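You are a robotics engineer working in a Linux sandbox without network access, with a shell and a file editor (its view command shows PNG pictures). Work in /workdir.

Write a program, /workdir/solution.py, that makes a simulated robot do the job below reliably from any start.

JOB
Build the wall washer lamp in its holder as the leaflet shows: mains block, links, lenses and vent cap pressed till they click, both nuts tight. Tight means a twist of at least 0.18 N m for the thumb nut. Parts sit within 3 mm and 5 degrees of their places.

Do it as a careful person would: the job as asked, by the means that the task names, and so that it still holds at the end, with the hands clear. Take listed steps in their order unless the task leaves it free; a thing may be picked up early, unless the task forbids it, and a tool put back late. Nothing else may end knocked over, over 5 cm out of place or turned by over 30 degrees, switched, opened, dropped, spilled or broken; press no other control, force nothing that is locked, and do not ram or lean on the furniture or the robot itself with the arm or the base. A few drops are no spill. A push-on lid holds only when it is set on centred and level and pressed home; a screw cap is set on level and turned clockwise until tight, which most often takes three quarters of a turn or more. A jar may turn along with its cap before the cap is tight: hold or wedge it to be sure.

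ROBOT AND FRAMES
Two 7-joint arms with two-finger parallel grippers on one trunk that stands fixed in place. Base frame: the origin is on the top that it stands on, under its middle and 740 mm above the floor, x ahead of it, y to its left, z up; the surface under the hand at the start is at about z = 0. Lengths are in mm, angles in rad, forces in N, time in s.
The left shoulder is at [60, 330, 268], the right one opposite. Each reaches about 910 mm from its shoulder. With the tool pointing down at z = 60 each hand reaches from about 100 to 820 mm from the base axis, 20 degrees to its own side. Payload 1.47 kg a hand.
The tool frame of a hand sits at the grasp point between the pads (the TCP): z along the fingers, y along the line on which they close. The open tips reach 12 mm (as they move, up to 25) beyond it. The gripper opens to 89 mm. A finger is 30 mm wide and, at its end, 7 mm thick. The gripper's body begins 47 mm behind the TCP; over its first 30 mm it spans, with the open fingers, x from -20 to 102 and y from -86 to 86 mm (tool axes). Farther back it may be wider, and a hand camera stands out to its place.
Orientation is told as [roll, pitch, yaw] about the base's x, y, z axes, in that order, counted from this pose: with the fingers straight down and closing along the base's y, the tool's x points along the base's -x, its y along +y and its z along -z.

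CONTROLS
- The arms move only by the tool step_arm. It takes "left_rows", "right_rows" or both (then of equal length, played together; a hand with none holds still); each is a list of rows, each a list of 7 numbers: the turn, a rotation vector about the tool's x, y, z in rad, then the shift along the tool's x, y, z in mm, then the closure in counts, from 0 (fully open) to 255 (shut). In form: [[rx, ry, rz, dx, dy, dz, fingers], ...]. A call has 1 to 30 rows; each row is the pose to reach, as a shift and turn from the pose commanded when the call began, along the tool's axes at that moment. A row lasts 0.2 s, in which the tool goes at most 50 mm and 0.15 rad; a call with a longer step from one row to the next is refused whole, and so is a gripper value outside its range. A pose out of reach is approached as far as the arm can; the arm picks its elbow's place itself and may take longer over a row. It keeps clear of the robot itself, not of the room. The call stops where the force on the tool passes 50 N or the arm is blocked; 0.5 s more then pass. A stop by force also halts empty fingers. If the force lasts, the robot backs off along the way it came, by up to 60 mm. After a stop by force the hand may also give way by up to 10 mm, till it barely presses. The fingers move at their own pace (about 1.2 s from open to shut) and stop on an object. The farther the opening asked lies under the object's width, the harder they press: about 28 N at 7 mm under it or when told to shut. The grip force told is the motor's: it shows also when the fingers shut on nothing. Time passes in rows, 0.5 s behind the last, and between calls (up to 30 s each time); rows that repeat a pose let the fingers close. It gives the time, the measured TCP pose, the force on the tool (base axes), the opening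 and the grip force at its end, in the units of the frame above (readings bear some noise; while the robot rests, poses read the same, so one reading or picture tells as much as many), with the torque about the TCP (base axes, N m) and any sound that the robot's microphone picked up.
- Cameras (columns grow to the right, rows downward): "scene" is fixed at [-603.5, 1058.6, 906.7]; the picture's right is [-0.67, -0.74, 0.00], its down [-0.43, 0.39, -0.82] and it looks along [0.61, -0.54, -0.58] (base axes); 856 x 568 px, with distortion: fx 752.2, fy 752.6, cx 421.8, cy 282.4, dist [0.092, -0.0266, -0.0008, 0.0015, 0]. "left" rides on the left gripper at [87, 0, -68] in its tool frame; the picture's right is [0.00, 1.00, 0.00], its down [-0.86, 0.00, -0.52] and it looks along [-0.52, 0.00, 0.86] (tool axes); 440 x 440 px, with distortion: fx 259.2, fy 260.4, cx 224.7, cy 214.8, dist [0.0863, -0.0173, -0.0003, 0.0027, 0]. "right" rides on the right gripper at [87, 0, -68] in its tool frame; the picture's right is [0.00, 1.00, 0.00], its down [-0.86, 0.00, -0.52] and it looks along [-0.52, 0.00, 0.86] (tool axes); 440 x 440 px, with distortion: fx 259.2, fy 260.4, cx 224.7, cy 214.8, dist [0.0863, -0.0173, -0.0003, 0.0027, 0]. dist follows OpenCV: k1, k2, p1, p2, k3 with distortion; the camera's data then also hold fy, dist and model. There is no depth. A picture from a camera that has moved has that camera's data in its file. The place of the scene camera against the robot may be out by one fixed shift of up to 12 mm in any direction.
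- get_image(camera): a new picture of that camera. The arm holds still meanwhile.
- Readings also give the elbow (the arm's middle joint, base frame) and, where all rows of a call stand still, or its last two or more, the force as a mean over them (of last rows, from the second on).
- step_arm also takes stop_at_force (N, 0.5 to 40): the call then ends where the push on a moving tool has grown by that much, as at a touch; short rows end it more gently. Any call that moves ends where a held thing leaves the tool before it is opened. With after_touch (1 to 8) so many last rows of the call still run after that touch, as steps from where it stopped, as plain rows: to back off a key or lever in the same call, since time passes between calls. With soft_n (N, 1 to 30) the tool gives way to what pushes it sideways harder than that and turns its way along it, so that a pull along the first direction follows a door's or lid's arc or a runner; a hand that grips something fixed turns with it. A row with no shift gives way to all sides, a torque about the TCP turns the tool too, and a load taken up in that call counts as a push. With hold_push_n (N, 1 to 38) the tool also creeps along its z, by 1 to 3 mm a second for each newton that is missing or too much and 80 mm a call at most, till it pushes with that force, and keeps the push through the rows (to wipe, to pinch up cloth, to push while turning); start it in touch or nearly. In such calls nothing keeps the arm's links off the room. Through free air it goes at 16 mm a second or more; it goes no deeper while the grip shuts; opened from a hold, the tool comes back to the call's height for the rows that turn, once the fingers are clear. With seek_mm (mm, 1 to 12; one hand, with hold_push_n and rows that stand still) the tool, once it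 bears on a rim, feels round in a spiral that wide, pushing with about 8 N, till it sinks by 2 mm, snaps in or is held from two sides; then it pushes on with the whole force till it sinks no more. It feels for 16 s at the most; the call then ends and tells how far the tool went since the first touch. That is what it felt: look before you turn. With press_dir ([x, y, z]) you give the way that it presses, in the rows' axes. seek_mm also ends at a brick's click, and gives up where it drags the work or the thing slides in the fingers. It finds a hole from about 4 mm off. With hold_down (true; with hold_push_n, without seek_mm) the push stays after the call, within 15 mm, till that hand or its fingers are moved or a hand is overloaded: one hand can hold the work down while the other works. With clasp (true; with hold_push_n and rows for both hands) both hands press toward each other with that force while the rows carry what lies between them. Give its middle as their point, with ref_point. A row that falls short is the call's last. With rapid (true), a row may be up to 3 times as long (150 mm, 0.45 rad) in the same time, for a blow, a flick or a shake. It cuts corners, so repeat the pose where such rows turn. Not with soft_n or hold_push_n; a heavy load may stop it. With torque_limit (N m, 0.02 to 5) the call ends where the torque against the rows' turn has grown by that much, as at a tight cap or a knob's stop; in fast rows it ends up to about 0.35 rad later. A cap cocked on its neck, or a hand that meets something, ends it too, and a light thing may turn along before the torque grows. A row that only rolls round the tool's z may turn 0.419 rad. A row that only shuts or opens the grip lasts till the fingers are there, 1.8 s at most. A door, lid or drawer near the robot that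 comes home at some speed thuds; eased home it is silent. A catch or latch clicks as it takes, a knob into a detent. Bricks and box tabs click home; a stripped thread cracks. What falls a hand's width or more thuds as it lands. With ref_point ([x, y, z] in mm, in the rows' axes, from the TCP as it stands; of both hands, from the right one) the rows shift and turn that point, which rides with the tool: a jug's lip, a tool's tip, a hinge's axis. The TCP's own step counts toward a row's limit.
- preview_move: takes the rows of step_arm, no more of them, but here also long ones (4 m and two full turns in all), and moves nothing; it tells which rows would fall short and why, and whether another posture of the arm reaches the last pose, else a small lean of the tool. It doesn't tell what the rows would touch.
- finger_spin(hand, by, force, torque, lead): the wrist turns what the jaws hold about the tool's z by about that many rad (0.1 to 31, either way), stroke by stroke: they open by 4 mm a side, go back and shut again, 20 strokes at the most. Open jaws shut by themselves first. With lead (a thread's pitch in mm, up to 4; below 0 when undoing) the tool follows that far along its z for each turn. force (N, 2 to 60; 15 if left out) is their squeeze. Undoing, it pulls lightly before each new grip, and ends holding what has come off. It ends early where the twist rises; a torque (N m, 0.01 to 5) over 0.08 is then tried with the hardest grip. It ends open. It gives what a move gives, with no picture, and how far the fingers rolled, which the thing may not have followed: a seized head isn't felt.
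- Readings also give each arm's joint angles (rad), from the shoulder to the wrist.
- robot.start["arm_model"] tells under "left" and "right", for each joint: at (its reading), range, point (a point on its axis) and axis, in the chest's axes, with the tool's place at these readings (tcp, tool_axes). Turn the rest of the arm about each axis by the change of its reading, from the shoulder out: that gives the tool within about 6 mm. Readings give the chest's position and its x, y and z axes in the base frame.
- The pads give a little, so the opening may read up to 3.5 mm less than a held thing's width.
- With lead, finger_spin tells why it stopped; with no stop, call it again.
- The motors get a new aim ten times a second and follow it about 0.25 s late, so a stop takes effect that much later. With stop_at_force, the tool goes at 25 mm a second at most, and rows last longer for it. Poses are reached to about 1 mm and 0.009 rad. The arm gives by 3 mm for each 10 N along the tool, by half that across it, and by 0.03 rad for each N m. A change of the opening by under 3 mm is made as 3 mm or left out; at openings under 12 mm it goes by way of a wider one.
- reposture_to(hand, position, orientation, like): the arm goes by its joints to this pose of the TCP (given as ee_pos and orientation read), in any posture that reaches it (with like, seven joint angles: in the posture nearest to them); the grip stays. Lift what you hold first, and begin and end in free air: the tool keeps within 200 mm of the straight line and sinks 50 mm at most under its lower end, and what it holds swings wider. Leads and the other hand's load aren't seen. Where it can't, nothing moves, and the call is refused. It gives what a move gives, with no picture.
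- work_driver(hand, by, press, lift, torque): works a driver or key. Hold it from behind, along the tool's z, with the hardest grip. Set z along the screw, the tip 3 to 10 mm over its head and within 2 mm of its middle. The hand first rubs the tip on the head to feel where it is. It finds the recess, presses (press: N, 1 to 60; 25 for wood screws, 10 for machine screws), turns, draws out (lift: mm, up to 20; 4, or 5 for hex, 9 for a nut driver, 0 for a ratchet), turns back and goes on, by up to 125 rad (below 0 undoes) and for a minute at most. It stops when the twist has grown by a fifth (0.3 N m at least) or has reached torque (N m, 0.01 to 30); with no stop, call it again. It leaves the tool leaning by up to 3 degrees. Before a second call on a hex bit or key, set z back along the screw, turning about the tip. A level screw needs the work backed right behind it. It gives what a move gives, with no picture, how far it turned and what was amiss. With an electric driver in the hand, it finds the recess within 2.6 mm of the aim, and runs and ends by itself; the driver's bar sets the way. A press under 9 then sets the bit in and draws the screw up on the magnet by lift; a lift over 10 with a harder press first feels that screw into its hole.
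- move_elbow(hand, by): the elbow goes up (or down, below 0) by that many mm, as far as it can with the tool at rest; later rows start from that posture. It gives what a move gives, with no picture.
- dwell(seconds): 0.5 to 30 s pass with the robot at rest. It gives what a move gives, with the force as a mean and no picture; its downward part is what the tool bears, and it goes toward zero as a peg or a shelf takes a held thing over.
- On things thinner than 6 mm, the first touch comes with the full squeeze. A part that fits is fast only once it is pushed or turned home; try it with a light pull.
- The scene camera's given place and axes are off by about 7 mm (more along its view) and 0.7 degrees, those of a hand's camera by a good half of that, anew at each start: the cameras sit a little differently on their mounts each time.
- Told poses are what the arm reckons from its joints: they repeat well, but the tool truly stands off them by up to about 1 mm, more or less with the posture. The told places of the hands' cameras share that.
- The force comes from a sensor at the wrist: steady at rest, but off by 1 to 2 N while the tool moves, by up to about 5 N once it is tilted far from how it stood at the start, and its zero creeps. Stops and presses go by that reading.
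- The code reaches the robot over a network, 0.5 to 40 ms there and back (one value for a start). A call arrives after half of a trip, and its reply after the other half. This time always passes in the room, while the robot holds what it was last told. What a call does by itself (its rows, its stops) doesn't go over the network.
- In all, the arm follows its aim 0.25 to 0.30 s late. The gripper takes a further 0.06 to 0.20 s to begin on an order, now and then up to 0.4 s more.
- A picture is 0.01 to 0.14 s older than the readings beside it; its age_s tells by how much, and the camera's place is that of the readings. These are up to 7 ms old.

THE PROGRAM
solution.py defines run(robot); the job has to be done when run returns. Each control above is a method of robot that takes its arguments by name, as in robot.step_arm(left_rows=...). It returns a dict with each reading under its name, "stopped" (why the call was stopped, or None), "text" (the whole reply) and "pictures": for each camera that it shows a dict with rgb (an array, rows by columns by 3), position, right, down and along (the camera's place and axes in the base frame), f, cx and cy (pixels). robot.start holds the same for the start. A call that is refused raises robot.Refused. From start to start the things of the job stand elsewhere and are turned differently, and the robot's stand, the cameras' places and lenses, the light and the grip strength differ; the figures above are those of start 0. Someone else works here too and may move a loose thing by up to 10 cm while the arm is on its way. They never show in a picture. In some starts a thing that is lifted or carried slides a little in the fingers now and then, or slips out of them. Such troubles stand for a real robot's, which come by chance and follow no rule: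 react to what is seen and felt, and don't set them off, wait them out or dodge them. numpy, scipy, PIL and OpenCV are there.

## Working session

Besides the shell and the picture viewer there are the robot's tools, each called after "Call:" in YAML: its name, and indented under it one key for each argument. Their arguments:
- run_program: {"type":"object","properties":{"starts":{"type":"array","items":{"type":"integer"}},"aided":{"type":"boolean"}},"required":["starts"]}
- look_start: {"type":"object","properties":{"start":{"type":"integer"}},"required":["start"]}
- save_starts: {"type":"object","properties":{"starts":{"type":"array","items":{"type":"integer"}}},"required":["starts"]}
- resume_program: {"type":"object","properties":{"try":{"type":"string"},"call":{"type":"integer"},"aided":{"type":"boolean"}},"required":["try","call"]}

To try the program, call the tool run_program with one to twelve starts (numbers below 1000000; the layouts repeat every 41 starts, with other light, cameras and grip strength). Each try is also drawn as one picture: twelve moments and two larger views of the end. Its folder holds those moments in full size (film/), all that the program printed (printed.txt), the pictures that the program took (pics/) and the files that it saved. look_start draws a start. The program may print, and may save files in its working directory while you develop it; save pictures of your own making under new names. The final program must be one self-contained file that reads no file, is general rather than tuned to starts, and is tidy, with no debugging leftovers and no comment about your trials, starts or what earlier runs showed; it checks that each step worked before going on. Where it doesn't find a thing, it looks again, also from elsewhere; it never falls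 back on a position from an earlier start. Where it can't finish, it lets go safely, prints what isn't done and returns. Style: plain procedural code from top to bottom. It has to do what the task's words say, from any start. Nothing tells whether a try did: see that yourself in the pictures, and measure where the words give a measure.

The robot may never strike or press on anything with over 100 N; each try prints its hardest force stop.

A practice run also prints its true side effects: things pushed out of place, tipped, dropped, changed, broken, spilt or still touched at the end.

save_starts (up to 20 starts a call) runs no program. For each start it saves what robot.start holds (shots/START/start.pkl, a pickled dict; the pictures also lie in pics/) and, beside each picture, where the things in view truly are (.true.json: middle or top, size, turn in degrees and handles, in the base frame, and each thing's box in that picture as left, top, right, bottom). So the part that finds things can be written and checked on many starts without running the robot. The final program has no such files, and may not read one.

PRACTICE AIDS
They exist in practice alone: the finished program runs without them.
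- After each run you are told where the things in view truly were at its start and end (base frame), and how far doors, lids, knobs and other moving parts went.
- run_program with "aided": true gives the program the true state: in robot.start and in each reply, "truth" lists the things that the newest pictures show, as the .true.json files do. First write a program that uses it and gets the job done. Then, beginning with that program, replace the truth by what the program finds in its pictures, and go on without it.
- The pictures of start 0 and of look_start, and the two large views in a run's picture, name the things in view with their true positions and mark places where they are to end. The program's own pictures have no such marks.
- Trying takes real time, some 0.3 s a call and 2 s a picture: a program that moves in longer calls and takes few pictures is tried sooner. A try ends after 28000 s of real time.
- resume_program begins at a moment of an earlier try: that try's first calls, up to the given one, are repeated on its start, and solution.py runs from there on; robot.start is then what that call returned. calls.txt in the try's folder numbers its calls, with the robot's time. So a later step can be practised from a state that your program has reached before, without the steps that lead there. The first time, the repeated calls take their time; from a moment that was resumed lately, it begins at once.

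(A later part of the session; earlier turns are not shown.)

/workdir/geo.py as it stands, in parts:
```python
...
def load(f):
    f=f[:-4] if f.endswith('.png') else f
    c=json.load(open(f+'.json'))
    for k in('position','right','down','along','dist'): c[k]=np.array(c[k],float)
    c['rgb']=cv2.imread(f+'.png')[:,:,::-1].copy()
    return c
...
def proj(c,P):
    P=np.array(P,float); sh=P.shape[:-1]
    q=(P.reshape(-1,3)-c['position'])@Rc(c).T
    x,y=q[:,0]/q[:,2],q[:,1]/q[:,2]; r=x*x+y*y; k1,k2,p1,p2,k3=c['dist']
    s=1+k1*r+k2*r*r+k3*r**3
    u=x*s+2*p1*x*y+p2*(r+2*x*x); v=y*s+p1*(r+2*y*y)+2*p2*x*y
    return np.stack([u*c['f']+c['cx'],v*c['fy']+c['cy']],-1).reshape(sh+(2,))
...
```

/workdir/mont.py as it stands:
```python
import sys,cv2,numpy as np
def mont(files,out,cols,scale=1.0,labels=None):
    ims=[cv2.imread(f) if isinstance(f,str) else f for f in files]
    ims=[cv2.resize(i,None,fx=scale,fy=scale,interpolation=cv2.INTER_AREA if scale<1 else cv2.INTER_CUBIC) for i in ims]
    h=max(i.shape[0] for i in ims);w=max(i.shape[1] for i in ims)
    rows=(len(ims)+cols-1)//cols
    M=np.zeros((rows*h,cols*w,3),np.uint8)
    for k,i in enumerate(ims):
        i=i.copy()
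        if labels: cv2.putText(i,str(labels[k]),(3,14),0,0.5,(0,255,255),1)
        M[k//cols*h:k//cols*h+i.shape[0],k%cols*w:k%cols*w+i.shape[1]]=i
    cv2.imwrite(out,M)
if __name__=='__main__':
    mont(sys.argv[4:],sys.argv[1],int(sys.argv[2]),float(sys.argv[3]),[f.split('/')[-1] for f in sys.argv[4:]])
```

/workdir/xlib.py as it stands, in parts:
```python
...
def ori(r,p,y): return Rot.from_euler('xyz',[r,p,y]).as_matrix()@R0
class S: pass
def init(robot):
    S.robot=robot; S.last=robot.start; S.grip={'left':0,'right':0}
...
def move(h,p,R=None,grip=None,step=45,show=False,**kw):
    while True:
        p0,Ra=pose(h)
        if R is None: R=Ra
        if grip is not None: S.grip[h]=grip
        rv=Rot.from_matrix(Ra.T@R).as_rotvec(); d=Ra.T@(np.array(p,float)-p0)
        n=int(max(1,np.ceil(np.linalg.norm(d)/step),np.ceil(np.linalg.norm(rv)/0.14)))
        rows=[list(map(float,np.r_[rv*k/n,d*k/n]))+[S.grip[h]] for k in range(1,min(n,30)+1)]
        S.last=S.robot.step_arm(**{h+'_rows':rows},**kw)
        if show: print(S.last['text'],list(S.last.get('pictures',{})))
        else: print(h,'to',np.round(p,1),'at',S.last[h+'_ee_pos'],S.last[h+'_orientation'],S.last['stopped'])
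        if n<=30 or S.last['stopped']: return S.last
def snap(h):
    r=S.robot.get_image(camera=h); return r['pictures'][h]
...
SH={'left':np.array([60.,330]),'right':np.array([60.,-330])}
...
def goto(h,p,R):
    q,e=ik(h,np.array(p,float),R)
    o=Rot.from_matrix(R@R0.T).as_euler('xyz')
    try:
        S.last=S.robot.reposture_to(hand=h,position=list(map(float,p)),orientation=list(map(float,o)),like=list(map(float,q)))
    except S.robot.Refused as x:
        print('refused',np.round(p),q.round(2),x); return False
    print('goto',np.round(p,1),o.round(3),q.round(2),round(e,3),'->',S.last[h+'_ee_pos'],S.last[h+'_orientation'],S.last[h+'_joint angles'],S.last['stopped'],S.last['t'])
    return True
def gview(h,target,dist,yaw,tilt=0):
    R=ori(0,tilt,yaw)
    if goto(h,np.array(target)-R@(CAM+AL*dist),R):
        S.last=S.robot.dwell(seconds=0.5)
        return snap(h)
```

```bash
cd /workdir; f=runs/007_start0/log.txt; sed -n '1p;3p;19p;28p;75p;76p' $f | cut -c1-600; python3 - <<E
import re
for l in open('$f'):
    w=l.split()
    print(' '.join(w[:3]), 'OK' if 'every row' in l else ('other' if re.search('[Aa]nother posture',l) and not re.search('no other|No other',l) else ('lean' if 'lean' in l else 'no')),end='; ')
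E
```

```text
90 0 0 left hand would fall short: row 1 (row 1: joint 4 at its end (1 is at the shoulder); short by 87.0 mm and 0.0 rad; no clear posture reaches the last pose from here)
90 0 30 every row is in reach
130 0 0 left hand would fall short: row 1 (row 1: joint 4 at its end (1 is at the shoulder); short by 47.0 mm and 0.0 rad; another posture of the arm reaches the last pose)
150 0 0 left hand would fall short: row 1 (row 1: the arm would meet the robot's body; short by 44.0 mm and 0.0 rad; another posture of the arm reaches the last pose)
720 every row is in reach
735 left hand would fall short: row 1 (row 1: the arm is stretched; short by 10.0 mm and 0.0 rad; no clear posture reaches the last pose from here; it does with the tool turned by [0.192, -0.175, 0.0] rad about the base axes)
90 0 0 no; 90 0 15 no; 90 0 30 OK; 90 45 0 no; 90 45 15 no; 90 45 30 no; 90 90 0 no; 90 90 15 no; 90 90 30 no; 110 0 0 no; 110 0 15 other; 110 0 30 OK; 110 45 0 no; 110 45 15 other; 110 45 30 OK; 110 90 0 no; 110 90 15 no; 110 90 30 no; 130 0 0 other; 130 0 15 OK; 130 0 30 OK; 130 45 0 other; 130 45 15 OK; 130 45 30 OK; 130 90 0 no; 130 90 15 no; 130 90 30 OK; 150 0 0 other; 150 0 15 OK; 150 0 30 OK; 150 45 0 other; 150 45 15 OK; 150 45 30 OK; 150 90 0 no; 150 90 15 OK; 150 90 30 OK; 170 0 0 other; 170 0 15 OK; 170 0 30 OK; 170 45 0 other; 170 45 15 OK; 170 45 30 OK; 170 90 0 other; 170 90 15 OK; 170 90 30 OK; 190 0 0 OK; 190 0 15 OK; 190 0 30 OK; 190 45 0 OK; 190 45 15 OK; 190 45 30 OK; 190 90 0 OK; 190 90 15 OK; 190 90 30 OK; 210 0 0 OK; 210 0 15 OK; 210 0 30 OK; 210 45 0 OK; 210 45 15 OK; 210 45 30 OK; 210 90 0 OK; 210 90 15 OK; 210 90 30 OK; 230 0 0 OK; 230 0 15 OK; 230 0 30 OK; 230 45 0 OK; 230 45 15 OK; 230 45 30 OK; 230 90 0 OK; 230 90 15 OK; 230 90 30 OK; 690 every row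 OK; 705 every row OK; 720 every row OK; 735 left hand no; 
```

```bash
cd /workdir
sed -i "s/^    print('goto',np.round/    if 0: print('goto',np.round/" xlib.py
cat xlib.py > solution.py; cat >> solution.py <<'E'
def polar(h,b,r,z):
    b=np.radians(b)*(1 if h=='left' else -1)
    return np.r_[SH[h]+r*np.array([np.cos(b),np.sin(b)]),z],b
def park(h):
    p,b=polar(h,60,300,340); goto(h,p,ori(0,0,b+np.pi))
def run(robot):
    init(robot)
    park('right')
    for h in('left','right'):
        for bb in (-65,-20,30,80):
            p,b=polar(h,bb,370,0); gview(h,p,440,b+np.pi,0.545)
        park(h)
    if abs(robot.start['left_ee_pos'][0]-377.3)<1:
        gview('right',[0,0,60],330,np.pi+0.5,-0.1)
        gview('right',[0,0,60],330,-np.pi/2-0.3,-0.3)
        park('right')
        goto('left',[330,150,200],ori(0,0,np.pi))
        gview('right',[350,150,290],330,-np.pi/2,-1.026)
        S.last=robot.step_arm(left_rows=[[0,0,0,0,0,0,150]]*2)
        goto('left',[330,150,200],ori(0,0,np.pi/2))
        gview('right',[330,150,260],330,-np.pi/2,-1.026)
E
```

```text
(no output)
```

Call:
run_program:
  starts: [0,25,37]

```text
start 0: the program ran to its end; ended at 46 s after 37 calls; force stops 0; side effects: none; picture: runs/008_start0/film.png
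truly, at the start (base frame, mm): led driver middle [213.0, 584.0, 11.0], turned -165.0 degrees; led module middle [334.0, 586.0, 7.0], turned -68.0 degrees; reflector middle [184.0, -90.0, 10.0], turned -18.0 degrees; led module middle [493.0, 589.0, 7.0], turned 137.0 degrees; reflector middle [173.0, -2.0, 10.0], turned 174.0 degrees; led module middle [195.0, 427.0, 7.0], turned 174.0 degrees; reflector middle [467.0, -93.0, 10.0], turned 117.0 degrees; lamp cover middle [426.0, 157.0, 26.0], turned -98.0 degrees; mains block middle [421.0, 647.0, 9.0], turned -56.0 degrees; bridge link middle [486.0, 437.0, 7.0], turned 60.0 degrees; collimator lens middle [364.0, -65.0, 8.0], turned -46.0 degrees; bridge link middle [192.0, 705.0, 7.0], turned 158.0 degrees; collimator lens middle [579.0, -212.0, 8.0], turned -3.0 degrees; bridge link middle [463.0, 722.0, 7.0], turned -81.0 degrees; collimator lens middle [84.0, -215.0, 8.0], turned -158.0 degrees; thumb nut middle [280.0, -227.0, 9.0], turned 61.0 degrees
truly, at the end (base frame, mm): led driver middle [213.0, 584.0, 11.0], turned -165.0 degrees; led module middle [334.0, 586.0, 7.0], turned -68.0 degrees; reflector middle [184.0, -90.0, 10.0], turned -18.0 degrees; led module middle [493.0, 589.0, 7.0], turned 137.0 degrees; reflector middle [173.0, -2.0, 10.0], turned 174.0 degrees; led module middle [195.0, 427.0, 7.0], turned 174.0 degrees; reflector middle [467.0, -93.0, 10.0], turned 117.0 degrees; lamp cover middle [426.0, 157.0, 26.0], turned -98.0 degrees; mains block middle [421.0, 647.0, 9.0], turned -56.0 degrees; bridge link middle [486.0, 437.0, 7.0], turned 60.0 degrees; collimator lens middle [364.0, -65.0, 8.0], turned -46.0 degrees; bridge link middle [192.0, 705.0, 7.0], turned 158.0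 degrees; bridge link middle [463.0, 722.0, 7.0], turned -81.0 degrees; collimator lens middle [84.0, -215.0, 8.0], turned -158.0 degrees; thumb nut middle [280.0, -227.0, 9.0], turned 61.0 degrees; vent cap middle [102.0, -74.0, 8.0], turned -146.0 degrees
refused [ 42. 137. 240.] [1.56 0.22 0.   1.7  0.09 1.51 0.28] it found no way there; nothing moved
refused [350. 377. 329.] [ 1.28  1.16  0.    0.3  -0.2   2.51 -0.33] it found no way there; nothing moved
refused [330. 377. 299.] [ 1.3   1.19  0.    0.3  -0.19  2.49 -0.3 ] it found no way there; nothing moved

start 25: the program ran to its end; ended at 32 s after 27 calls; force stops 0; side effects: none; picture: runs/008_start25/film.png
truly, at the start (base frame, mm): led driver middle [111.0, 28.0, 11.0], turned 124.0 degrees; led module middle [605.0, 128.0, 7.0], turned 32.0 degrees; reflector middle [455.0, -511.0, 10.0], turned -25.0 degrees; led module middle [330.0, 68.0, 7.0], turned -107.0 degrees; reflector middle [352.0, -585.0, 10.0], turned 156.0 degrees; led module middle [221.0, 291.0, 7.0], turned 86.0 degrees; reflector middle [126.0, -476.0, 10.0], turned -22.0 degrees; lamp cover middle [442.0, -253.0, 26.0], turned -88.0 degrees; mains block middle [246.0, 54.0, 9.0], turned -135.0 degrees; bridge link middle [327.0, 224.0, 7.0], turned 80.0 degrees; collimator lens middle [387.0, -505.0, 8.0], turned -123.0 degrees; bridge link middle [450.0, 196.0, 7.0], turned 89.0 degrees; bridge link middle [212.0, 155.0, 7.0], turned -174.0 degrees; collimator lens middle [514.0, -612.0, 8.0], turned 1.0 degrees; thumb nut middle [184.0, -457.0, 9.0], turned -64.0 degrees; vent cap middle [208.0, -638.0, 8.0], turned 17.0 degrees
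truly, at the end (base frame, mm): led driver middle [111.0, 28.0, 11.0], turned 124.0 degrees; led module middle [605.0, 128.0, 7.0], turned 32.0 degrees; reflector middle [455.0, -511.0, 10.0], turned -25.0 degrees; led module middle [330.0, 68.0, 7.0], turned -107.0 degrees; reflector middle [352.0, -585.0, 10.0], turned 156.0 degrees; led module middle [221.0, 291.0, 7.0], turned 86.0 degrees; reflector middle [126.0, -476.0, 10.0], turned -22.0 degrees; lamp cover middle [442.0, -253.0, 26.0], turned -88.0 degrees; mains block middle [246.0, 54.0, 9.0], turned -135.0 degrees; bridge link middle [327.0, 224.0, 7.0], turned 80.0 degrees; collimator lens middle [387.0, -505.0, 8.0], turned -123.0 degrees; bridge link middle [450.0, 196.0, 7.0], turned 89.0 degrees; collimator lens middle [155.0, -232.0, 8.0], turned -21.0 degrees; bridge link middle [212.0, 155.0, 7.0], turned -174.0 degrees; collimator lens middle [514.0, -612.0, 8.0], turned 1.0 degrees; thumb nut middle [189.0, -394.0, 9.0], turned 144.0 degrees

start 37: the program ran to its end; ended at 32 s after 27 calls; force stops 0; side effects: none; picture: runs/008_start37/film.png
truly, at the start (base frame, mm): led driver middle [486.0, 494.0, 11.0], turned -95.0 degrees; led module middle [95.0, 416.0, 7.0], turned -175.0 degrees; reflector middle [223.0, -27.0, 10.0], turned -53.0 degrees; led module middle [181.0, 454.0, 7.0], turned 118.0 degrees; reflector middle [273.0, -224.0, 10.0], turned 109.0 degrees; led module middle [160.0, 229.0, 7.0], turned -173.0 degrees; reflector middle [125.0, -127.0, 10.0], turned -37.0 degrees; lamp cover middle [405.0, 230.0, 26.0], turned -82.0 degrees; mains block middle [424.0, 446.0, 9.0], turned -99.0 degrees; bridge link middle [276.0, 530.0, 7.0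], turned 86.0 degrees; collimator lens middle [357.0, -155.0, 8.0], turned -113.0 degrees; bridge link middle [240.0, 707.0, 7.0], turned -80.0 degrees; collimator lens middle [426.0, -236.0, 8.0], turned -3.0 degrees; bridge link middle [330.0, 439.0, 7.0], turned -126.0 degrees; collimator lens middle [379.0, -30.0, 8.0], turned -114.0 degrees; thumb nut middle [242.0, -105.0, 9.0], turned 150.0 degrees
truly, at the end (base frame, mm): led driver middle [486.0, 494.0, 11.0], turned -95.0 degrees; led module middle [95.0, 416.0, 7.0], turned -175.0 degrees; reflector middle [223.0, -27.0, 10.0], turned -53.0 degrees; led module middle [181.0, 454.0, 7.0], turned 118.0 degrees; reflector middle [273.0, -224.0, 10.0], turned 109.0 degrees; led module middle [160.0, 229.0, 7.0], turned -173.0 degrees; reflector middle [125.0, -127.0, 10.0], turned -37.0 degrees; lamp cover middle [405.0, 230.0, 26.0], turned -82.0 degrees; mains block middle [424.0, 446.0, 9.0], turned -99.0 degrees; bridge link middle [276.0, 530.0, 7.0], turned 86.0 degrees; collimator lens middle [357.0, -155.0, 8.0], turned -113.0 degrees; bridge link middle [240.0, 707.0, 7.0], turned -80.0 degrees; collimator lens middle [426.0, -236.0, 8.0], turned -3.0 degrees; bridge link middle [330.0, 439.0, 7.0], turned -126.0 degrees; collimator lens middle [379.0, -30.0, 8.0], turned -114.0 degrees; thumb nut middle [242.0, -105.0, 9.0], turned 150.0 degrees
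```

```bash
cd /workdir; cat > mos.py <<'E'
from geo import *
import glob,sys
from mont import mont
def mosaic(C,res=2.0,z=0):
    X,Y=np.meshgrid(np.arange(850,-100,-res),np.arange(950,-850,-res),indexing='ij')
    P=np.dstack([X,Y,np.full(X.shape,z)]); best=np.full(X.shape,1e9); out=np.zeros(X.shape+(3,),np.uint8)
    for c in C:
        uv=proj(c,P).astype(np.float32); d=np.hypot(X-c['position'][0],Y-c['position'][1])
        ok=(uv.min(2)>1)&(uv.max(2)<438)&~((uv[...,1]>270)&(abs(uv[...,0]-225)>70))&(d<best)&(d<600)
        out[ok]=cv2.remap(c['rgb'],uv[...,0],uv[...,1],cv2.INTER_LINEAR)[ok]; best[ok]=d[ok]
    return out[:,:,::-1].copy()
if __name__=='__main__':
    ims=[]
    for d in sys.argv[1:]:
        f=sorted(glob.glob(d+'/pics/*.png'))[3:]
        ims.append(mosaic([load(x) for x in f[:8]]))
    ims.append(cv2.imread(sorted(glob.glob(sys.argv[1]+'/pics/*.png'))[-1]))
    mont(ims,'v/m.png',2)
E
python3 mos.py runs/008_start{0,25,37}
```

```text
(no output)
```

View /workdir/v/m.png

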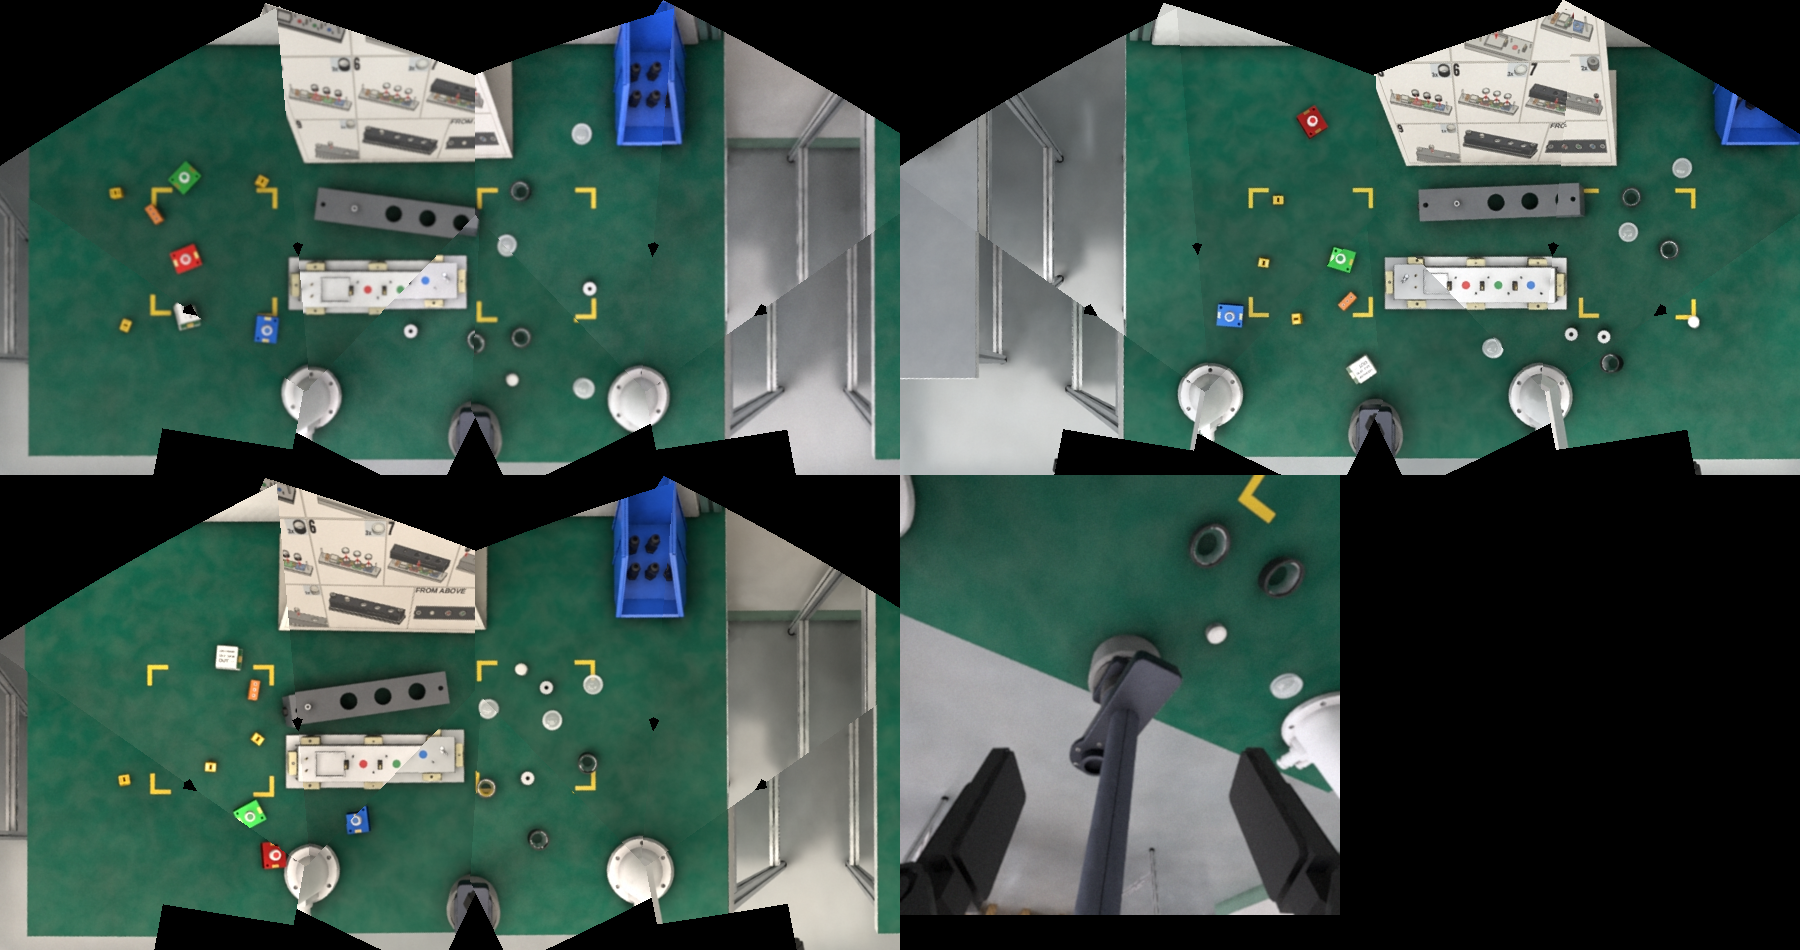

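```bash
cd /workdir; cat xlib.py > solution.py; cat >> solution.py <<'E'
def run(robot):
    init(robot)
    goto('right',[330,-130,200],ori(0,0,np.pi))
    gview('left',[350,-130,280],300,-np.pi/2,-1.026)
    S.last=robot.step_arm(right_rows=[[0,0,0,0,0,0,170]]*2)
    goto('right',[330,-130,200],ori(0,0,-np.pi/2))
    gview('left',[330,-130,240],260,-np.pi/2,-1.026)
    S.last=robot.step_arm(right_rows=[[0,0,0,0,0,0,0]]*2)
    snap('left')
    gview('left',[0,0,100],400,-2.6,-0.6)
E
```

```text
(no output)
```

Call:
run_program:
  starts: [3]

```text
start 3: the program ran to its end; ended at 21 s after 14 calls; force stops 0; side effects: none; picture: runs/009_start3/film.png
truly, at the start (base frame, mm): led driver middle [407.0, 311.0, 11.0], turned -146.0 degrees; led module middle [348.0, 237.0, 7.0], turned -173.0 degrees; reflector middle [357.0, -439.0, 10.0], turned -105.0 degrees; led module middle [417.0, 535.0, 7.0], turned -40.0 degrees; reflector middle [261.0, -241.0, 10.0], turned -129.0 degrees; led module middle [205.0, 341.0, 7.0], turned -128.0 degrees; reflector middle [115.0, -102.0, 10.0], turned 149.0 degrees; lamp cover middle [427.0, -19.0, 26.0], turned -89.0 degrees; mains block middle [162.0, 167.0, 9.0], turned -76.0 degrees; collimator lens middle [485.0, -317.0, 8.0], turned -3.0 degrees; bridge link middle [294.0, 394.0, 7.0], turned -170.0 degrees; collimator lens middle [404.0, -338.0, 8.0], turned 129.0 degrees; bridge link middle [494.0, 323.0, 7.0], turned -144.0 degrees; collimator lens middle [195.0, -251.0, 8.0], turned 83.0 degrees; thumb nut middle [396.0, -234.0, 9.0], turned 6.0 degrees; vent cap middle [433.0, -417.0, 8.0], turned -172.0 degrees
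truly, at the end (base frame, mm): led module middle [348.0, 237.0, 7.0], turned -173.0 degrees; reflector middle [357.0, -439.0, 10.0], turned -105.0 degrees; led module middle [417.0, 535.0, 7.0], turned -40.0 degrees; reflector middle [261.0, -241.0, 10.0], turned -129.0 degrees; led module middle [205.0, 341.0, 7.0], turned -128.0 degrees; reflector middle [115.0, -102.0, 10.0], turned 149.0 degrees; lamp cover middle [427.0, -19.0, 26.0], turned -89.0 degrees; mains block middle [162.0, 167.0, 9.0], turned -76.0 degrees; collimator lens middle [485.0, -317.0, 8.0], turned -3.0 degrees; bridge link middle [294.0, 394.0, 7.0], turned -170.0 degrees; collimator lens middle [404.0, -338.0, 8.0], turned 129.0 degrees; collimator lens middle [195.0, -251.0, 8.0], turned 83.0 degrees; thumb nut middle [161.0, -408.0, 9.0], turned -69.0 degrees; thumb nut middle [396.0, -234.0, 9.0], turned 6.0 degrees; vent cap middle [433.0, -417.0, 8.0], turned -172.0 degrees; finned lamp base middle [285.0, 0.0, 44.0], turned -90.0 degrees
```

```bash
cd /workdir; cat > side.py <<'E'
from geo import *
from mont import mont
import glob
C=[load(f) for f in sorted(glob.glob('runs/009_start3/pics/*.png'))[3:]]
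out=[]
for c in C[:3]:
    k=2.5
    X,Z=np.meshgrid(np.arange(-130,130,1/k),np.arange(260,-40,-1/k))
    uv=proj(c,np.dstack([330+X,0*X-130,200+Z])).astype(np.float32)
    im=cv2.remap(c['rgb'],uv[...,0],uv[...,1],cv2.INTER_CUBIC)[:,:,::-1].copy()
    im=(255*(im/255.)**0.6).astype(np.uint8)
    for u in range(-120,130,20): cv2.line(im,(int((u+130)*k),0),(int((u+130)*k),750),(0,200,0));cv2.putText(im,str(u),(int((u+130)*k)-12,740),0,0.4,(0,0,255))
    for z in range(-20,260,20): cv2.line(im,(0,int((260-z)*k)),(650,int((260-z)*k)),(0,200,0));cv2.putText(im,str(z),(0,int((260-z)*k)),0,0.4,(0,0,255))
    out.append(im)
mont(out,'v/m.png',3)
E
python3 side.py
```

```text
(no output)
```

View /workdir/v/m.png

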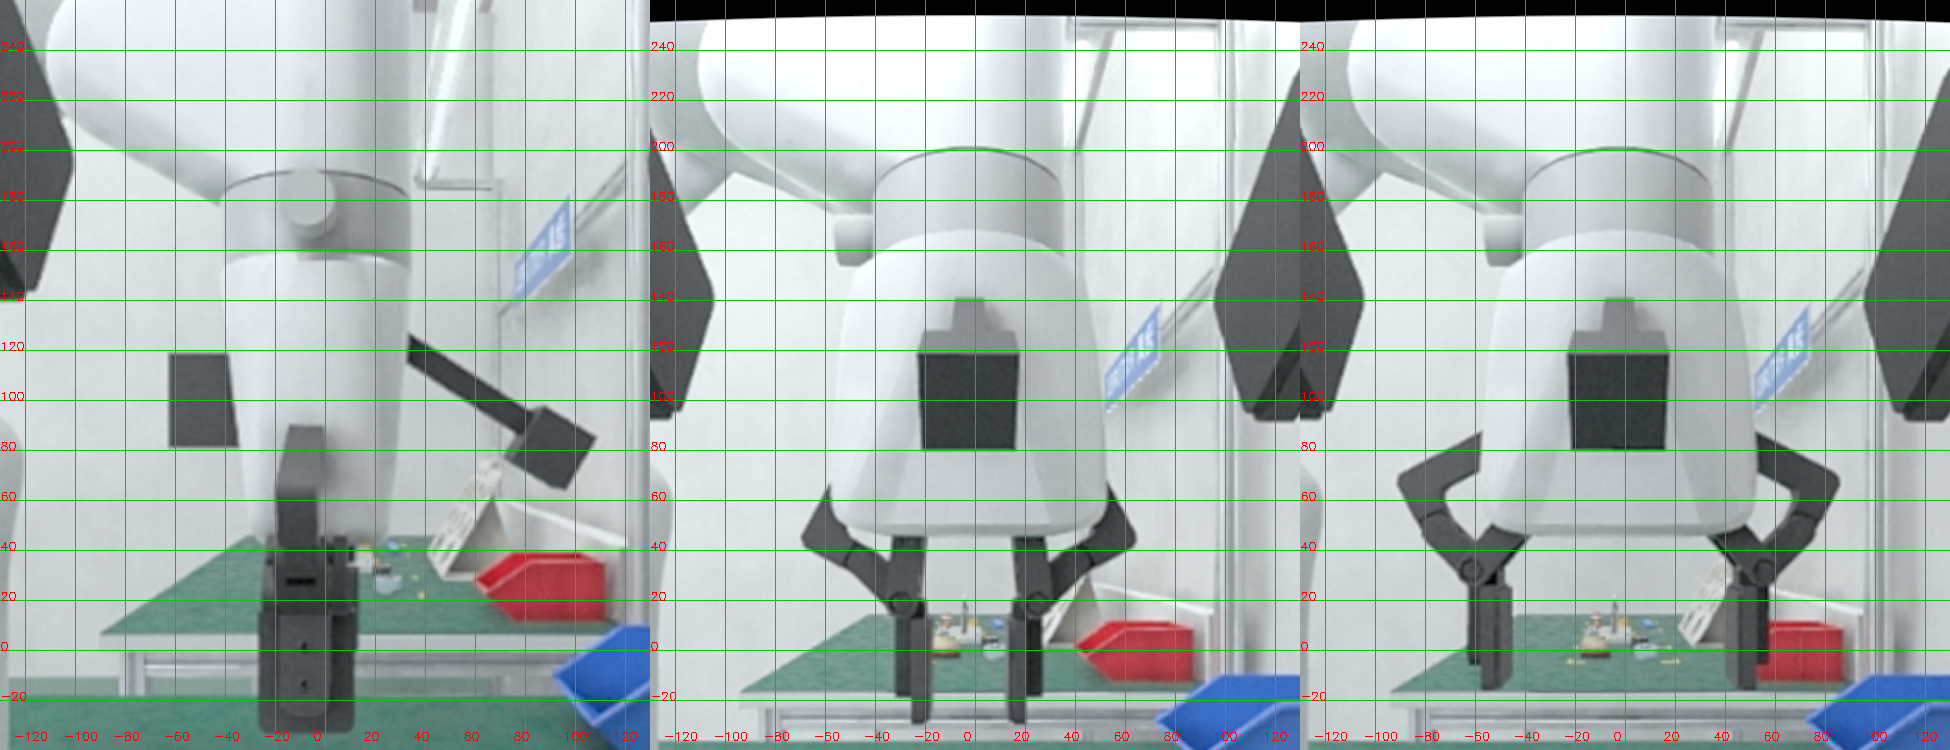

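```bash
cd /workdir
cat >> xlib.py <<'E'
def polar(h,b,r,z):
    b=np.radians(b)*(1 if h=='left' else -1)
    return np.r_[SH[h]+r*np.array([np.cos(b),np.sin(b)]),z],b
def park(h):
    p,b=polar(h,60,300,340); goto(h,p,ori(0,0,b+np.pi))
def tip(w): return np.interp(w,[0,19,33,44,54,68,88.8],[24.7,25.1,24.7,23.8,22.3,19.3,12.2])
def cnt(w): return int(np.clip(round(255*(1-w/88.8)),0,255))
def log(*a):
    with open('log.txt','a') as f: print(*a,file=f)
def brief(tag,h):
    r=S.last
    extra=[l for l in r['text'].split('\n') if not l.startswith(('t:','left','right','chest'))]
    log(tag,r['t'],r[h+'_ee_pos'],'F',r[h+'_ft_force'],'M',r[h+'_moment'],'w',r[h+'_grip_width'],r[h+'_finger_force'],extra)
def rows(h,dz,n=1,**kw):
    S.last=S.robot.step_arm(**{h+'_rows':[[0,0,0,0,0,float(dz*(k+1)/n),S.grip[h]] for k in range(n)]},**kw); return S.last
E
sed -i "s/        else: print(h,'to'/        elif 0: print(h,'to'/" xlib.py
cat > exp1.py <<'E'
def wrap(a): return (a+np.pi)%(2*np.pi)-np.pi
def q7(h,p,yaw): return wrap(np.arctan2(p[1]-SH[h][1],p[0]-SH[h][0])-yaw+np.pi)
def truth(h,name,near):
    r=S.robot.get_image(camera=h)
    T=[t for t in r['truth'] if t['name']==name]
    return min(T,key=lambda t:np.hypot(t['centre'][0]-near[0],t['centre'][1]-near[1])) if T else None
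def job(h,name,near,w,gz,u,seat,push,yoff=0,xoff=0,rnd=False,fix=False,top=10):
    p=np.r_[near,110.]
    yaw=np.arctan2(p[1]-SH[h][1],p[0]-SH[h][0])+np.pi
    goto(h,p+[0,0,40],ori(0,0,yaw)); t=truth(h,name,near)
    p=np.r_[t['centre'][:2],110.]
    py=np.pi/2 if h=='left' else -np.pi/2
    if not rnd:
        a=np.radians(t['yaw'])
        yaw=a+np.pi if fix else min([a,a+np.pi],key=lambda y:abs(q7(h,p,y)))
    R=ori(0,0,yaw); goto(h,p,R); move(h,p,R,grip=cnt(w+14)); t=truth(h,name,p)
    p=np.r_[t['centre'][:2],tip(w)+gz]+R[:,0]*xoff
    move(h,p+[0,0,30],R);move(h,p,R);move(h,p,R)
    S.grip[h]=cnt(w-9);rows(h,0,2);brief('== '+name+' grip',h); snap(h); z0=S.last[h+'_ee_pos'][2]
    move(h,p+[0,0,110],R)
    R=ori(0,0,py); q=np.array([285,BY-43-u,z0+seat])+R[:,0]*xoff
    goto(h,np.r_[q[:2],max(140,q[2]+40)],R); move(h,q+[0,0,top+4],R);move(h,q+[0,0,top+4],R);log('aim',q.round(1));brief('hover',h);snap(h)
    rows(h,top+8,top+8,stop_at_force=4);brief('touch',h)
    if push: rows(h,0,3,hold_push_n=push,seek_mm=3);brief('seek',h)
    log(truth(h,name,q))
    if 'nut' in name:
        for k in range(3):
            S.last=S.robot.finger_spin(hand=h,by=31,force=25,torque=0.3,lead=1.25);brief('spin',h)
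            if 'twist' in S.last['text']: break
    S.grip[h]=cnt(w+8);rows(h,0,2);brief('open',h)
    move(h,q+[0,0,60],R); log(truth(h,name,q)); move(h,np.r_[q[:2],170],R)
BY=0
E
cat xlib.py exp1.py > solution.py; cat >> solution.py <<'E'
def run(robot):
    init(robot);park('right')
    job('left','led driver',[407,311],40,7,-123,24,8,fix=True,xoff=-4,top=8)
    job('left','mains block',[162,167],36,6,-167,24,25)
    job('left','led module',[348,237],42,2,-62,24,8,top=12)
    job('left','led module',[417,535],42,2,0,24,8,top=12)
    job('left','bridge link',[294,394],16,4,-93,32,25,xoff=-4,top=12)
    job('left','bridge link',[494,323],16,4,-31,32,25,top=12)
    park('left')
    job('right','reflector',[357,-439],38,6,0,32,8,rnd=True)
    job('right','collimator lens',[404,-338],38,11,0,40,25,rnd=True,top=14)
    job('right','reflector',[261,-241],38,6,-62,32,8,rnd=True)
    job('right','collimator lens',[485,-317],38,11,-62,40,25,rnd=True,top=14)
    park('right')
E
```

```text
(no output)
```

Call:
run_program:
  starts: [3]
  aided: true

```text
start 3: the program ran to its end; ended at 338 s after 223 calls; force stops 0; side effects: none; picture: runs/010_start3/film.png
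truly, at the start (base frame, mm): led driver middle [407.0, 311.0, 11.0], turned -146.0 degrees; led module middle [348.0, 237.0, 7.0], turned -173.0 degrees; reflector middle [357.0, -439.0, 10.0], turned -105.0 degrees; led module middle [417.0, 535.0, 7.0], turned -40.0 degrees; reflector middle [261.0, -241.0, 10.0], turned -129.0 degrees; led module middle [205.0, 341.0, 7.0], turned -128.0 degrees; reflector middle [115.0, -102.0, 10.0], turned 149.0 degrees; lamp cover middle [427.0, -19.0, 26.0], turned -89.0 degrees; mains block middle [162.0, 167.0, 9.0], turned -76.0 degrees; collimator lens middle [485.0, -317.0, 8.0], turned -3.0 degrees; bridge link middle [294.0, 394.0, 7.0], turned -170.0 degrees; collimator lens middle [404.0, -338.0, 8.0], turned 129.0 degrees; bridge link middle [494.0, 323.0, 7.0], turned -144.0 degrees; collimator lens middle [195.0, -251.0, 8.0], turned 83.0 degrees; thumb nut middle [396.0, -234.0, 9.0], turned 6.0 degrees; vent cap middle [433.0, -417.0, 8.0], turned -172.0 degrees
truly, at the end (base frame, mm): led driver middle [285.0, 82.0, 35.0], turned -90.0 degrees; led module middle [286.0, 19.0, 31.0], turned 90.0 degrees; reflector middle [286.0, -42.0, 43.0], turned 6.0 degrees; led module middle [286.0, -42.0, 31.0], turned -90.0 degrees; reflector middle [281.0, 17.0, 52.0], turned -59.0 degrees; led module middle [205.0, 341.0, 7.0], turned -128.0 degrees; reflector middle [115.0, -102.0, 10.0], turned 149.0 degrees; lamp cover middle [427.0, -19.0, 26.0], turned -89.0 degrees; mains block middle [285.0, 125.0, 34.0], turned -90.0 degrees; collimator lens middle [485.0, -317.0, 8.0], turned -3.0 degrees; bridge link middle [285.0, 44.0, 44.0], turned 90.0 degrees; collimator lens middle [403.0, -338.0, 8.0],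 turned 129.0 degrees; bridge link middle [285.0, -11.0, 40.0], turned 90.0 degrees; collimator lens middle [195.0, -251.0, 8.0], turned 83.0 degrees; thumb nut middle [161.0, -408.0, 9.0], turned -69.0 degrees; thumb nut middle [396.0, -234.0, 9.0], turned 6.0 degrees
```

```bash
cd /workdir; cat runs/010_start3/log.txt | sed "s/'size.*'yaw'/yaw/; s/, 'box.*//; s/ (left hand).*got//; s/ (right hand).*got//" | cut -c1-420
```

```text
== led driver grip 16.1 [410.9, 313.6, 31.2] F [-0.2, 0.7, 0.1] M [-0.06, 0.01, 0.0] w 40.2 23.4 []
aim [285.   84.   55.2]
hover 21.8 [285.2, 83.5, 67.4] F [-0.4, 0.4, -0.8] M [-0.06, -0.06, -0.01] w 40.2 23.2 []
touch 24.3 [285.2, 83.9, 59.8] F [-0.4, 0.8, 0.0] M [-0.02, -0.02, -0.01] w 40.2 23.8 ["stopped in row 10"]
seek 41.6 [285.5, 83.5, 55.3] F [1.4, 7.4, 7.6] M [-0.04, -0.05, 0.6] w 40.2 23.3 ['the left tool went since the first touch: [0.4, -0.4, 0.2]']
{'name': 'led driver', 'centre': [285.0, 80.0, 35.0], yaw: -92.0, 'tilt': 0, 'foot_top_z': [24.0, 46.0]}
open 43.3 [285.5, 83.6, 55.2] F [-0.3, 0.0, 0.0] M [0.0, -0.04, -0.01] w 48.4 0.1 []
{'name': 'led driver', 'centre': [285.0, 80.0, 35.0], yaw: -92.0, 'tilt': 0, 'foot_top_z': [24.0, 46.0]}
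== mains block grip 54.3 [162.8, 166.5, 30.4] F [-0.2, 0.5, 0.0] M [-0.08, -0.03, -0.01] w 35.9 22.8 []
aim [285.  124.   54.4]
hover 59.3 [286.4, 123.8, 68.3] F [-0.6, 0.3, 0.0] M [-0.05, -0.09, -0.01] w 35.9 23.3 []
touch 62.9 [285.9, 123.2, 55.8] F [-0.1, 0.0, 0.4] M [-0.04, -0.05, 0.0] w 35.9 23.5 ["stopped in row 15"]
seek 70.1 [284.0, 121.8, 56.0] F [-0.1, 0.7, 1.5] M [-0.01, -0.03, 0.0] w 35.9 22.6 ['the left tool went since the first touch: [-2.3, -0.8, 0.2]', 'stopped in row 3 (left hand): it sank and bears again, or is held from two sides; the commanded pose is now the measured one']
{'name': 'mains block', 'centre': [284.0, 123.0, 34.0], yaw: -90.0, 'tilt': 1, 'foot_top_z': [25.0, 44.0]}
open 71.5 [284.0, 121.8, 55.9] F [-0.1, 0.2, 0.0] M [-0.03, -0.02, 0.0] w 43.7 0.0 []
{'name': 'mains block', 'centre': [284.0, 123.0, 34.0], yaw: -90.0, 'tilt': 0, 'foot_top_z': [25.0, 43.0]}
== led module grip 82.4 [348.0, 236.9, 26.0] F [0.1, 0.4, -0.1] M [-0.06, 0.02, 0.0] w 42.1 27.3 []
aim [285.  19.  50.]
hover 87.4 [284.7, 18.6, 66.1] F [-0.3, 0.4, -0.7] M [-0.05, -0.06, -0.01] w 42.1 27.5 []
touch 91.7 [284.6, 19.0, 50.2] F [-0.1, 0.5, 0.1] M [-0.07, -0.02, -0.01] w 42.1 27.6 ["stopped in row 19"]
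seek 108.8 [286.5, 19.5, 49.9] F [-2.3, -0.3, 6.7] M [0.08, 0.05, 0.03] w 42.1 27.2 ['the left tool went since the first touch: [1.6, 1.1, -0.3]']
{'name': 'led module', 'centre': [286.0, 19.0, 31.0], yaw: 91.0, 'tilt': 0, 'foot_top_z': [24.0, 38.0]}
open 110.7 [286.3, 19.7, 49.8] F [0.1, 0.2, -0.2] M [-0.03, 0.01, -0.01] w 49.9 0.0 []
{'name': 'led module', 'centre': [286.0, 20.0, 31.0], yaw: 91.0, 'tilt': 0, 'foot_top_z': [24.0, 38.0]}
== led module grip 124.1 [417.8, 534.2, 25.6] F [-0.4, 0.2, 0.4] M [-0.05, -0.1, -0.01] w 42.1 22.3 []
aim [285.  -43.   49.6]
hover 129.7 [284.9, -42.1, 66.3] F [-0.2, 0.2, -0.8] M [-0.03, -0.04, -0.01] w 42.1 22.1 []
touch 131.7 [284.7, -42.2, 60.5] F [-0.2, 0.6, 0.5] M [-0.11, -0.04, 0.0] w 42.1 22.3 ["stopped in row 7"]
seek 140.0 [283.9, -43.5, 49.1] F [0.9, -0.3, 0.7] M [0.03, 0.04, -0.05] w 42.1 23.2 ['the left tool went since the first touch: [-1.3, -0.1, -0.1]', 'stopped in row 3 (left hand): it sank and bears again, or is held from two sides; the commanded pose is now the measured one']
{'name': 'led module', 'centre': [284.0, -42.0, 31.0], yaw: -89.0, 'tilt': 0, 'foot_top_z': [24.0, 38.0]}
open 141.6 [283.9, -43.5, 49.1] F [0.0, 0.0, -0.5] M [0.01, 0.0, 0.0] w 49.9 0.0 []
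{'name': 'led module', 'centre': [284.0, -42.0, 31.0], yaw: -89.0, 'tilt': 0, 'foot_top_z': [24.0, 38.0]}
== bridge link grip 153.2 [290.3, 392.5, 28.5] F [-0.5, 0.0, -0.6] M [0.01, -0.06, 0.0] w 16.0 25.3 []
aim [285.   54.   60.5]
hover 158.3 [284.8, 53.9, 75.7] F [-0.1, 0.6, -0.2] M [-0.09, -0.02, 0.0] w 16.0 25.3 []
touch 160.6 [285.2, 53.5, 71.6] F [-0.5, 0.4, 0.5] M [0.01, -0.04, 0.0] w 16.0 25.6 ["stopped in row 9"]
seek 169.8 [283.3, 44.7, 71.3] F [2.3, 0.8, 6.1] M [0.01, -0.08, -0.01] w 16.0 25.7 ['the left tool went since the first touch: [-2.1, -8.7, -0.1]']
{'name': 'bridge link', 'centre': [283.0, 41.0, 50.0], yaw: 92.0, 'tilt': 1, 'foot_top_z': [43.0, 57.0]}
open 171.8 [283.1, 44.8, 71.2] F [-0.3, 0.0, -0.4] M [0.0, -0.04, 0.0] w 24.6 0.1 []
{'name': 'bridge link', 'centre': [283.0, 40.0, 44.0], yaw: 90.0, 'tilt': 33, 'foot_top_z': [33.0, 56.0]}
== bridge link grip 184.1 [494.4, 322.7, 28.7] F [-0.4, 0.1, -0.2] M [-0.02, -0.07, 0.0] w 16.0 23.7 []
aim [285.  -12.   60.7]
hover 189.1 [284.8, -12.2, 77.0] F [-0.4, 0.6, -0.2] M [-0.09, -0.06, 0.0] w 16.0 23.9 []
touch 191.5 [285.1, -12.0, 69.5] F [0.0, 0.6, -0.3] M [-0.01, -0.01, 0.0] w 16.0 23.4 ["stopped in row 9"]
seek 201.4 [284.0, -10.3, 62.0] F [-0.1, 0.9, 0.2] M [-0.03, -0.08, -0.05] w 16.0 23.4 ['the left tool went since the first touch: [-0.9, 1.9, -1.1]', 'heard: snap', 'stopped in row 3 (left hand): it sank and bears again, or is held from two sides; the commanded pose is now the measured one']
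{'name': 'bridge link', 'centre': [284.0, -11.0, 40.0], yaw: 90.0, 'tilt': 1, 'foot_top_z': [33.0, 48.0]}
open 202.6 [284.0, -10.3, 61.9] F [-0.2, 0.7, -0.1] M [-0.11, -0.03, 0.0] w 24.6 0.1 []
{'name': 'bridge link', 'centre': [284.0, -11.0, 40.0], yaw: 90.0, 'tilt': 0, 'foot_top_z': [33.0, 47.0]}
== reflector grip 215.3 [357.5, -439.3, 30.6] F [0.0, -0.2, 0.0] M [0.01, 0.0, -0.01] w 37.4 22.7 []
aim [285.  -43.   62.6]
hover 220.6 [285.6, -42.5, 76.6] F [0.2, -0.1, 0.0] M [0.01, 0.04, -0.01] w 37.4 23.0 []
touch 223.6 [285.6, -42.2, 67.0] F [0.1, -0.1, -0.1] M [0.01, 0.02, 0.0] w 37.4 22.5 ["stopped in row 13"]
seek 231.0 [283.4, -40.0, 63.0] F [0.5, -0.4, 0.1] M [0.02, -0.01, -0.01] w 37.4 22.7 ['the right tool went since the first touch: [-1.4, 2.0, -0.4]', 'stopped in row 3 (right hand): it sank and bears again, or is held from two sides; the commanded pose is now the measured one']
{'name': 'reflector', 'centre': [284.0, -41.0, 43.0], yaw: 6.0, 'tilt': 0, 'foot_top_z': [33.0, 53.0]}
open 232.4 [283.4, -40.0, 63.0] F [0.0, -0.2, 0.2] M [0.02, 0.01, -0.01] w 46.0 0.0 []
{'name': 'reflector', 'centre': [284.0, -41.0, 43.0], yaw: 6.0, 'tilt': 0, 'foot_top_z': [33.0, 53.0]}
== collimator lens grip 242.5 [404.1, -338.5, 36.8] F [1.0, -0.1, 2.4] M [0.02, 0.01, -0.01] w 28.9 0.2 []
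aim [285.  -43.   76.8]
hover 247.5 [284.4, -42.7, 94.1] F [0.0, -0.1, -0.2] M [0.01, -0.01, -0.01] w 28.9 0.1 []
touch 251.9 [285.5, -42.8, 78.0] F [0.0, -0.1, 0.3] M [0.02, 0.01, 0.0] w 29.2 0.4 ["stopped in row 19"]
seek 269.1 [286.4, -40.9, 77.8] F [-2.9, 1.2, 8.1] M [-0.06, 0.18, -0.01] w 28.9 1.2 ['the right tool went since the first touch: [1.2, 1.5, -0.1]']
{'name': 'collimator lens', 'centre': [195.0, -251.0, 8.0], yaw: 83.0, 'tilt': 0, 'foot_top_z': [0.0, 16.0]}
open 271.3 [286.2, -41.1, 77.9] F [0.1, 0.0, 0.1] M [-0.01, 0.02, -0.01] w 45.6 0.2 []
{'name': 'collimator lens', 'centre': [195.0, -251.0, 8.0], yaw: 83.0, 'tilt': 0, 'foot_top_z': [0.0, 16.0]}
== reflector grip 280.8 [261.0, -241.2, 30.1] F [0.1, -0.1, 0.0] M [0.0, 0.03, -0.02] w 37.8 23.8 []
aim [285.   19.   62.1]
hover 286.2 [285.4, 17.5, 75.9] F [-1.2, -7.1, 6.9] M [0.0, 0.04, 0.02] w 37.8 24.0 []
touch 288.0 [284.5, 18.0, 71.7] F [0.3, -0.7, 0.3] M [-0.01, 0.05, -0.02] w 37.4 23.6 ["stopped in row 6"]
seek 305.2 [283.3, 18.0, 70.0] F [3.4, -3.4, 7.7] M [-0.12, -0.06, 0.02] w 37.4 23.4 ['the right tool went since the first touch: [-1.2, 0.1, -0.9]']
{'name': 'reflector', 'centre': [284.0, 18.0, 51.0], yaw: -63.0, 'tilt': 26, 'foot_top_z': [31.0, 72.0]}
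open 307.8 [283.2, 19.1, 70.4] F [0.2, 0.0, -0.1] M [0.0, 0.04, -0.01] w 46.0 0.0 []
{'name': 'reflector', 'centre': [284.0, 18.0, 52.0], yaw: -63.0, 'tilt': 26, 'foot_top_z': [31.0, 72.0]}
== collimator lens grip 319.0 [485.2, -316.2, 36.9] F [0.4, 0.1, 0.8] M [0.0, 0.04, -0.01] w 28.9 0.1 []
aim [285.   19.   76.9]
hover 325.1 [284.6, 18.6, 93.9] F [0.3, 0.1, 0.0] M [-0.01, 0.05, -0.01] w 28.9 0.2 []
touch 327.4 [285.0, 18.8, 89.5] F [-0.2, -0.4, 1.1] M [-0.01, 0.03, 0.0] w 29.2 0.8 ["stopped in row 9"]
seek 330.9 [284.8, 18.5, 85.4] F [0.7, -2.6, 5.2] M [-0.07, 0.08, 0.02] w 26.5 5.2 ['the right tool went since the first touch: [-0.1, -0.4, -3.2]', 'stopped in row 3 (right hand): it sank and bears again, or is held from two sides; the commanded pose is now the measured one']
{'name': 'collimator lens', 'centre': [195.0, -251.0, 8.0], yaw: 83.0, 'tilt': 0, 'foot_top_z': [0.0, 16.0]}
open 332.8 [284.7, 18.3, 85.1] F [0.2, 0.0, 0.0] M [0.0, 0.04, -0.01] w 46.4 0.0 []
{'name': 'collimator lens', 'centre': [195.0, -251.0, 8.0], yaw: 83.0, 'tilt': 0, 'foot_top_z': [0.0, 16.0]}
```

```bash
cd /workdir
cat xlib.py > solution.py; cat >> solution.py <<'E'
def low(h,p,yaw,d=125,t=-0.7):
    goto(h,[p[0],p[1],170],ori(0,0,yaw))
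    r=gview(h,p,d,yaw,t); goto(h,[p[0],p[1],170],ori(0,0,yaw)); return r
def run(robot):
    init(robot);park('right')
    low('left',[407,311,15],2.0);low('left',[407,311,15],-2.4)
    gview('left',[407,311,15],150,2.0,0.545)
    low('left',[162,167,10],0.9);low('left',[162,167,10],2.6)
    low('left',[294,394,10],-1.9)
    low('left',[417,535,10],-2.0)
    gview('left',[427,140,30],170,-1.6,-0.5)
    park('left')
    low('right',[404,-338,10],-1.6);low('right',[433,-417,10],1.8);low('right',[161,-408,10],1.4,150,-0.5);low('right',[115,-102,10],-1.0,150,-0.5)
    park('right')
E
```

```text
(no output)
```

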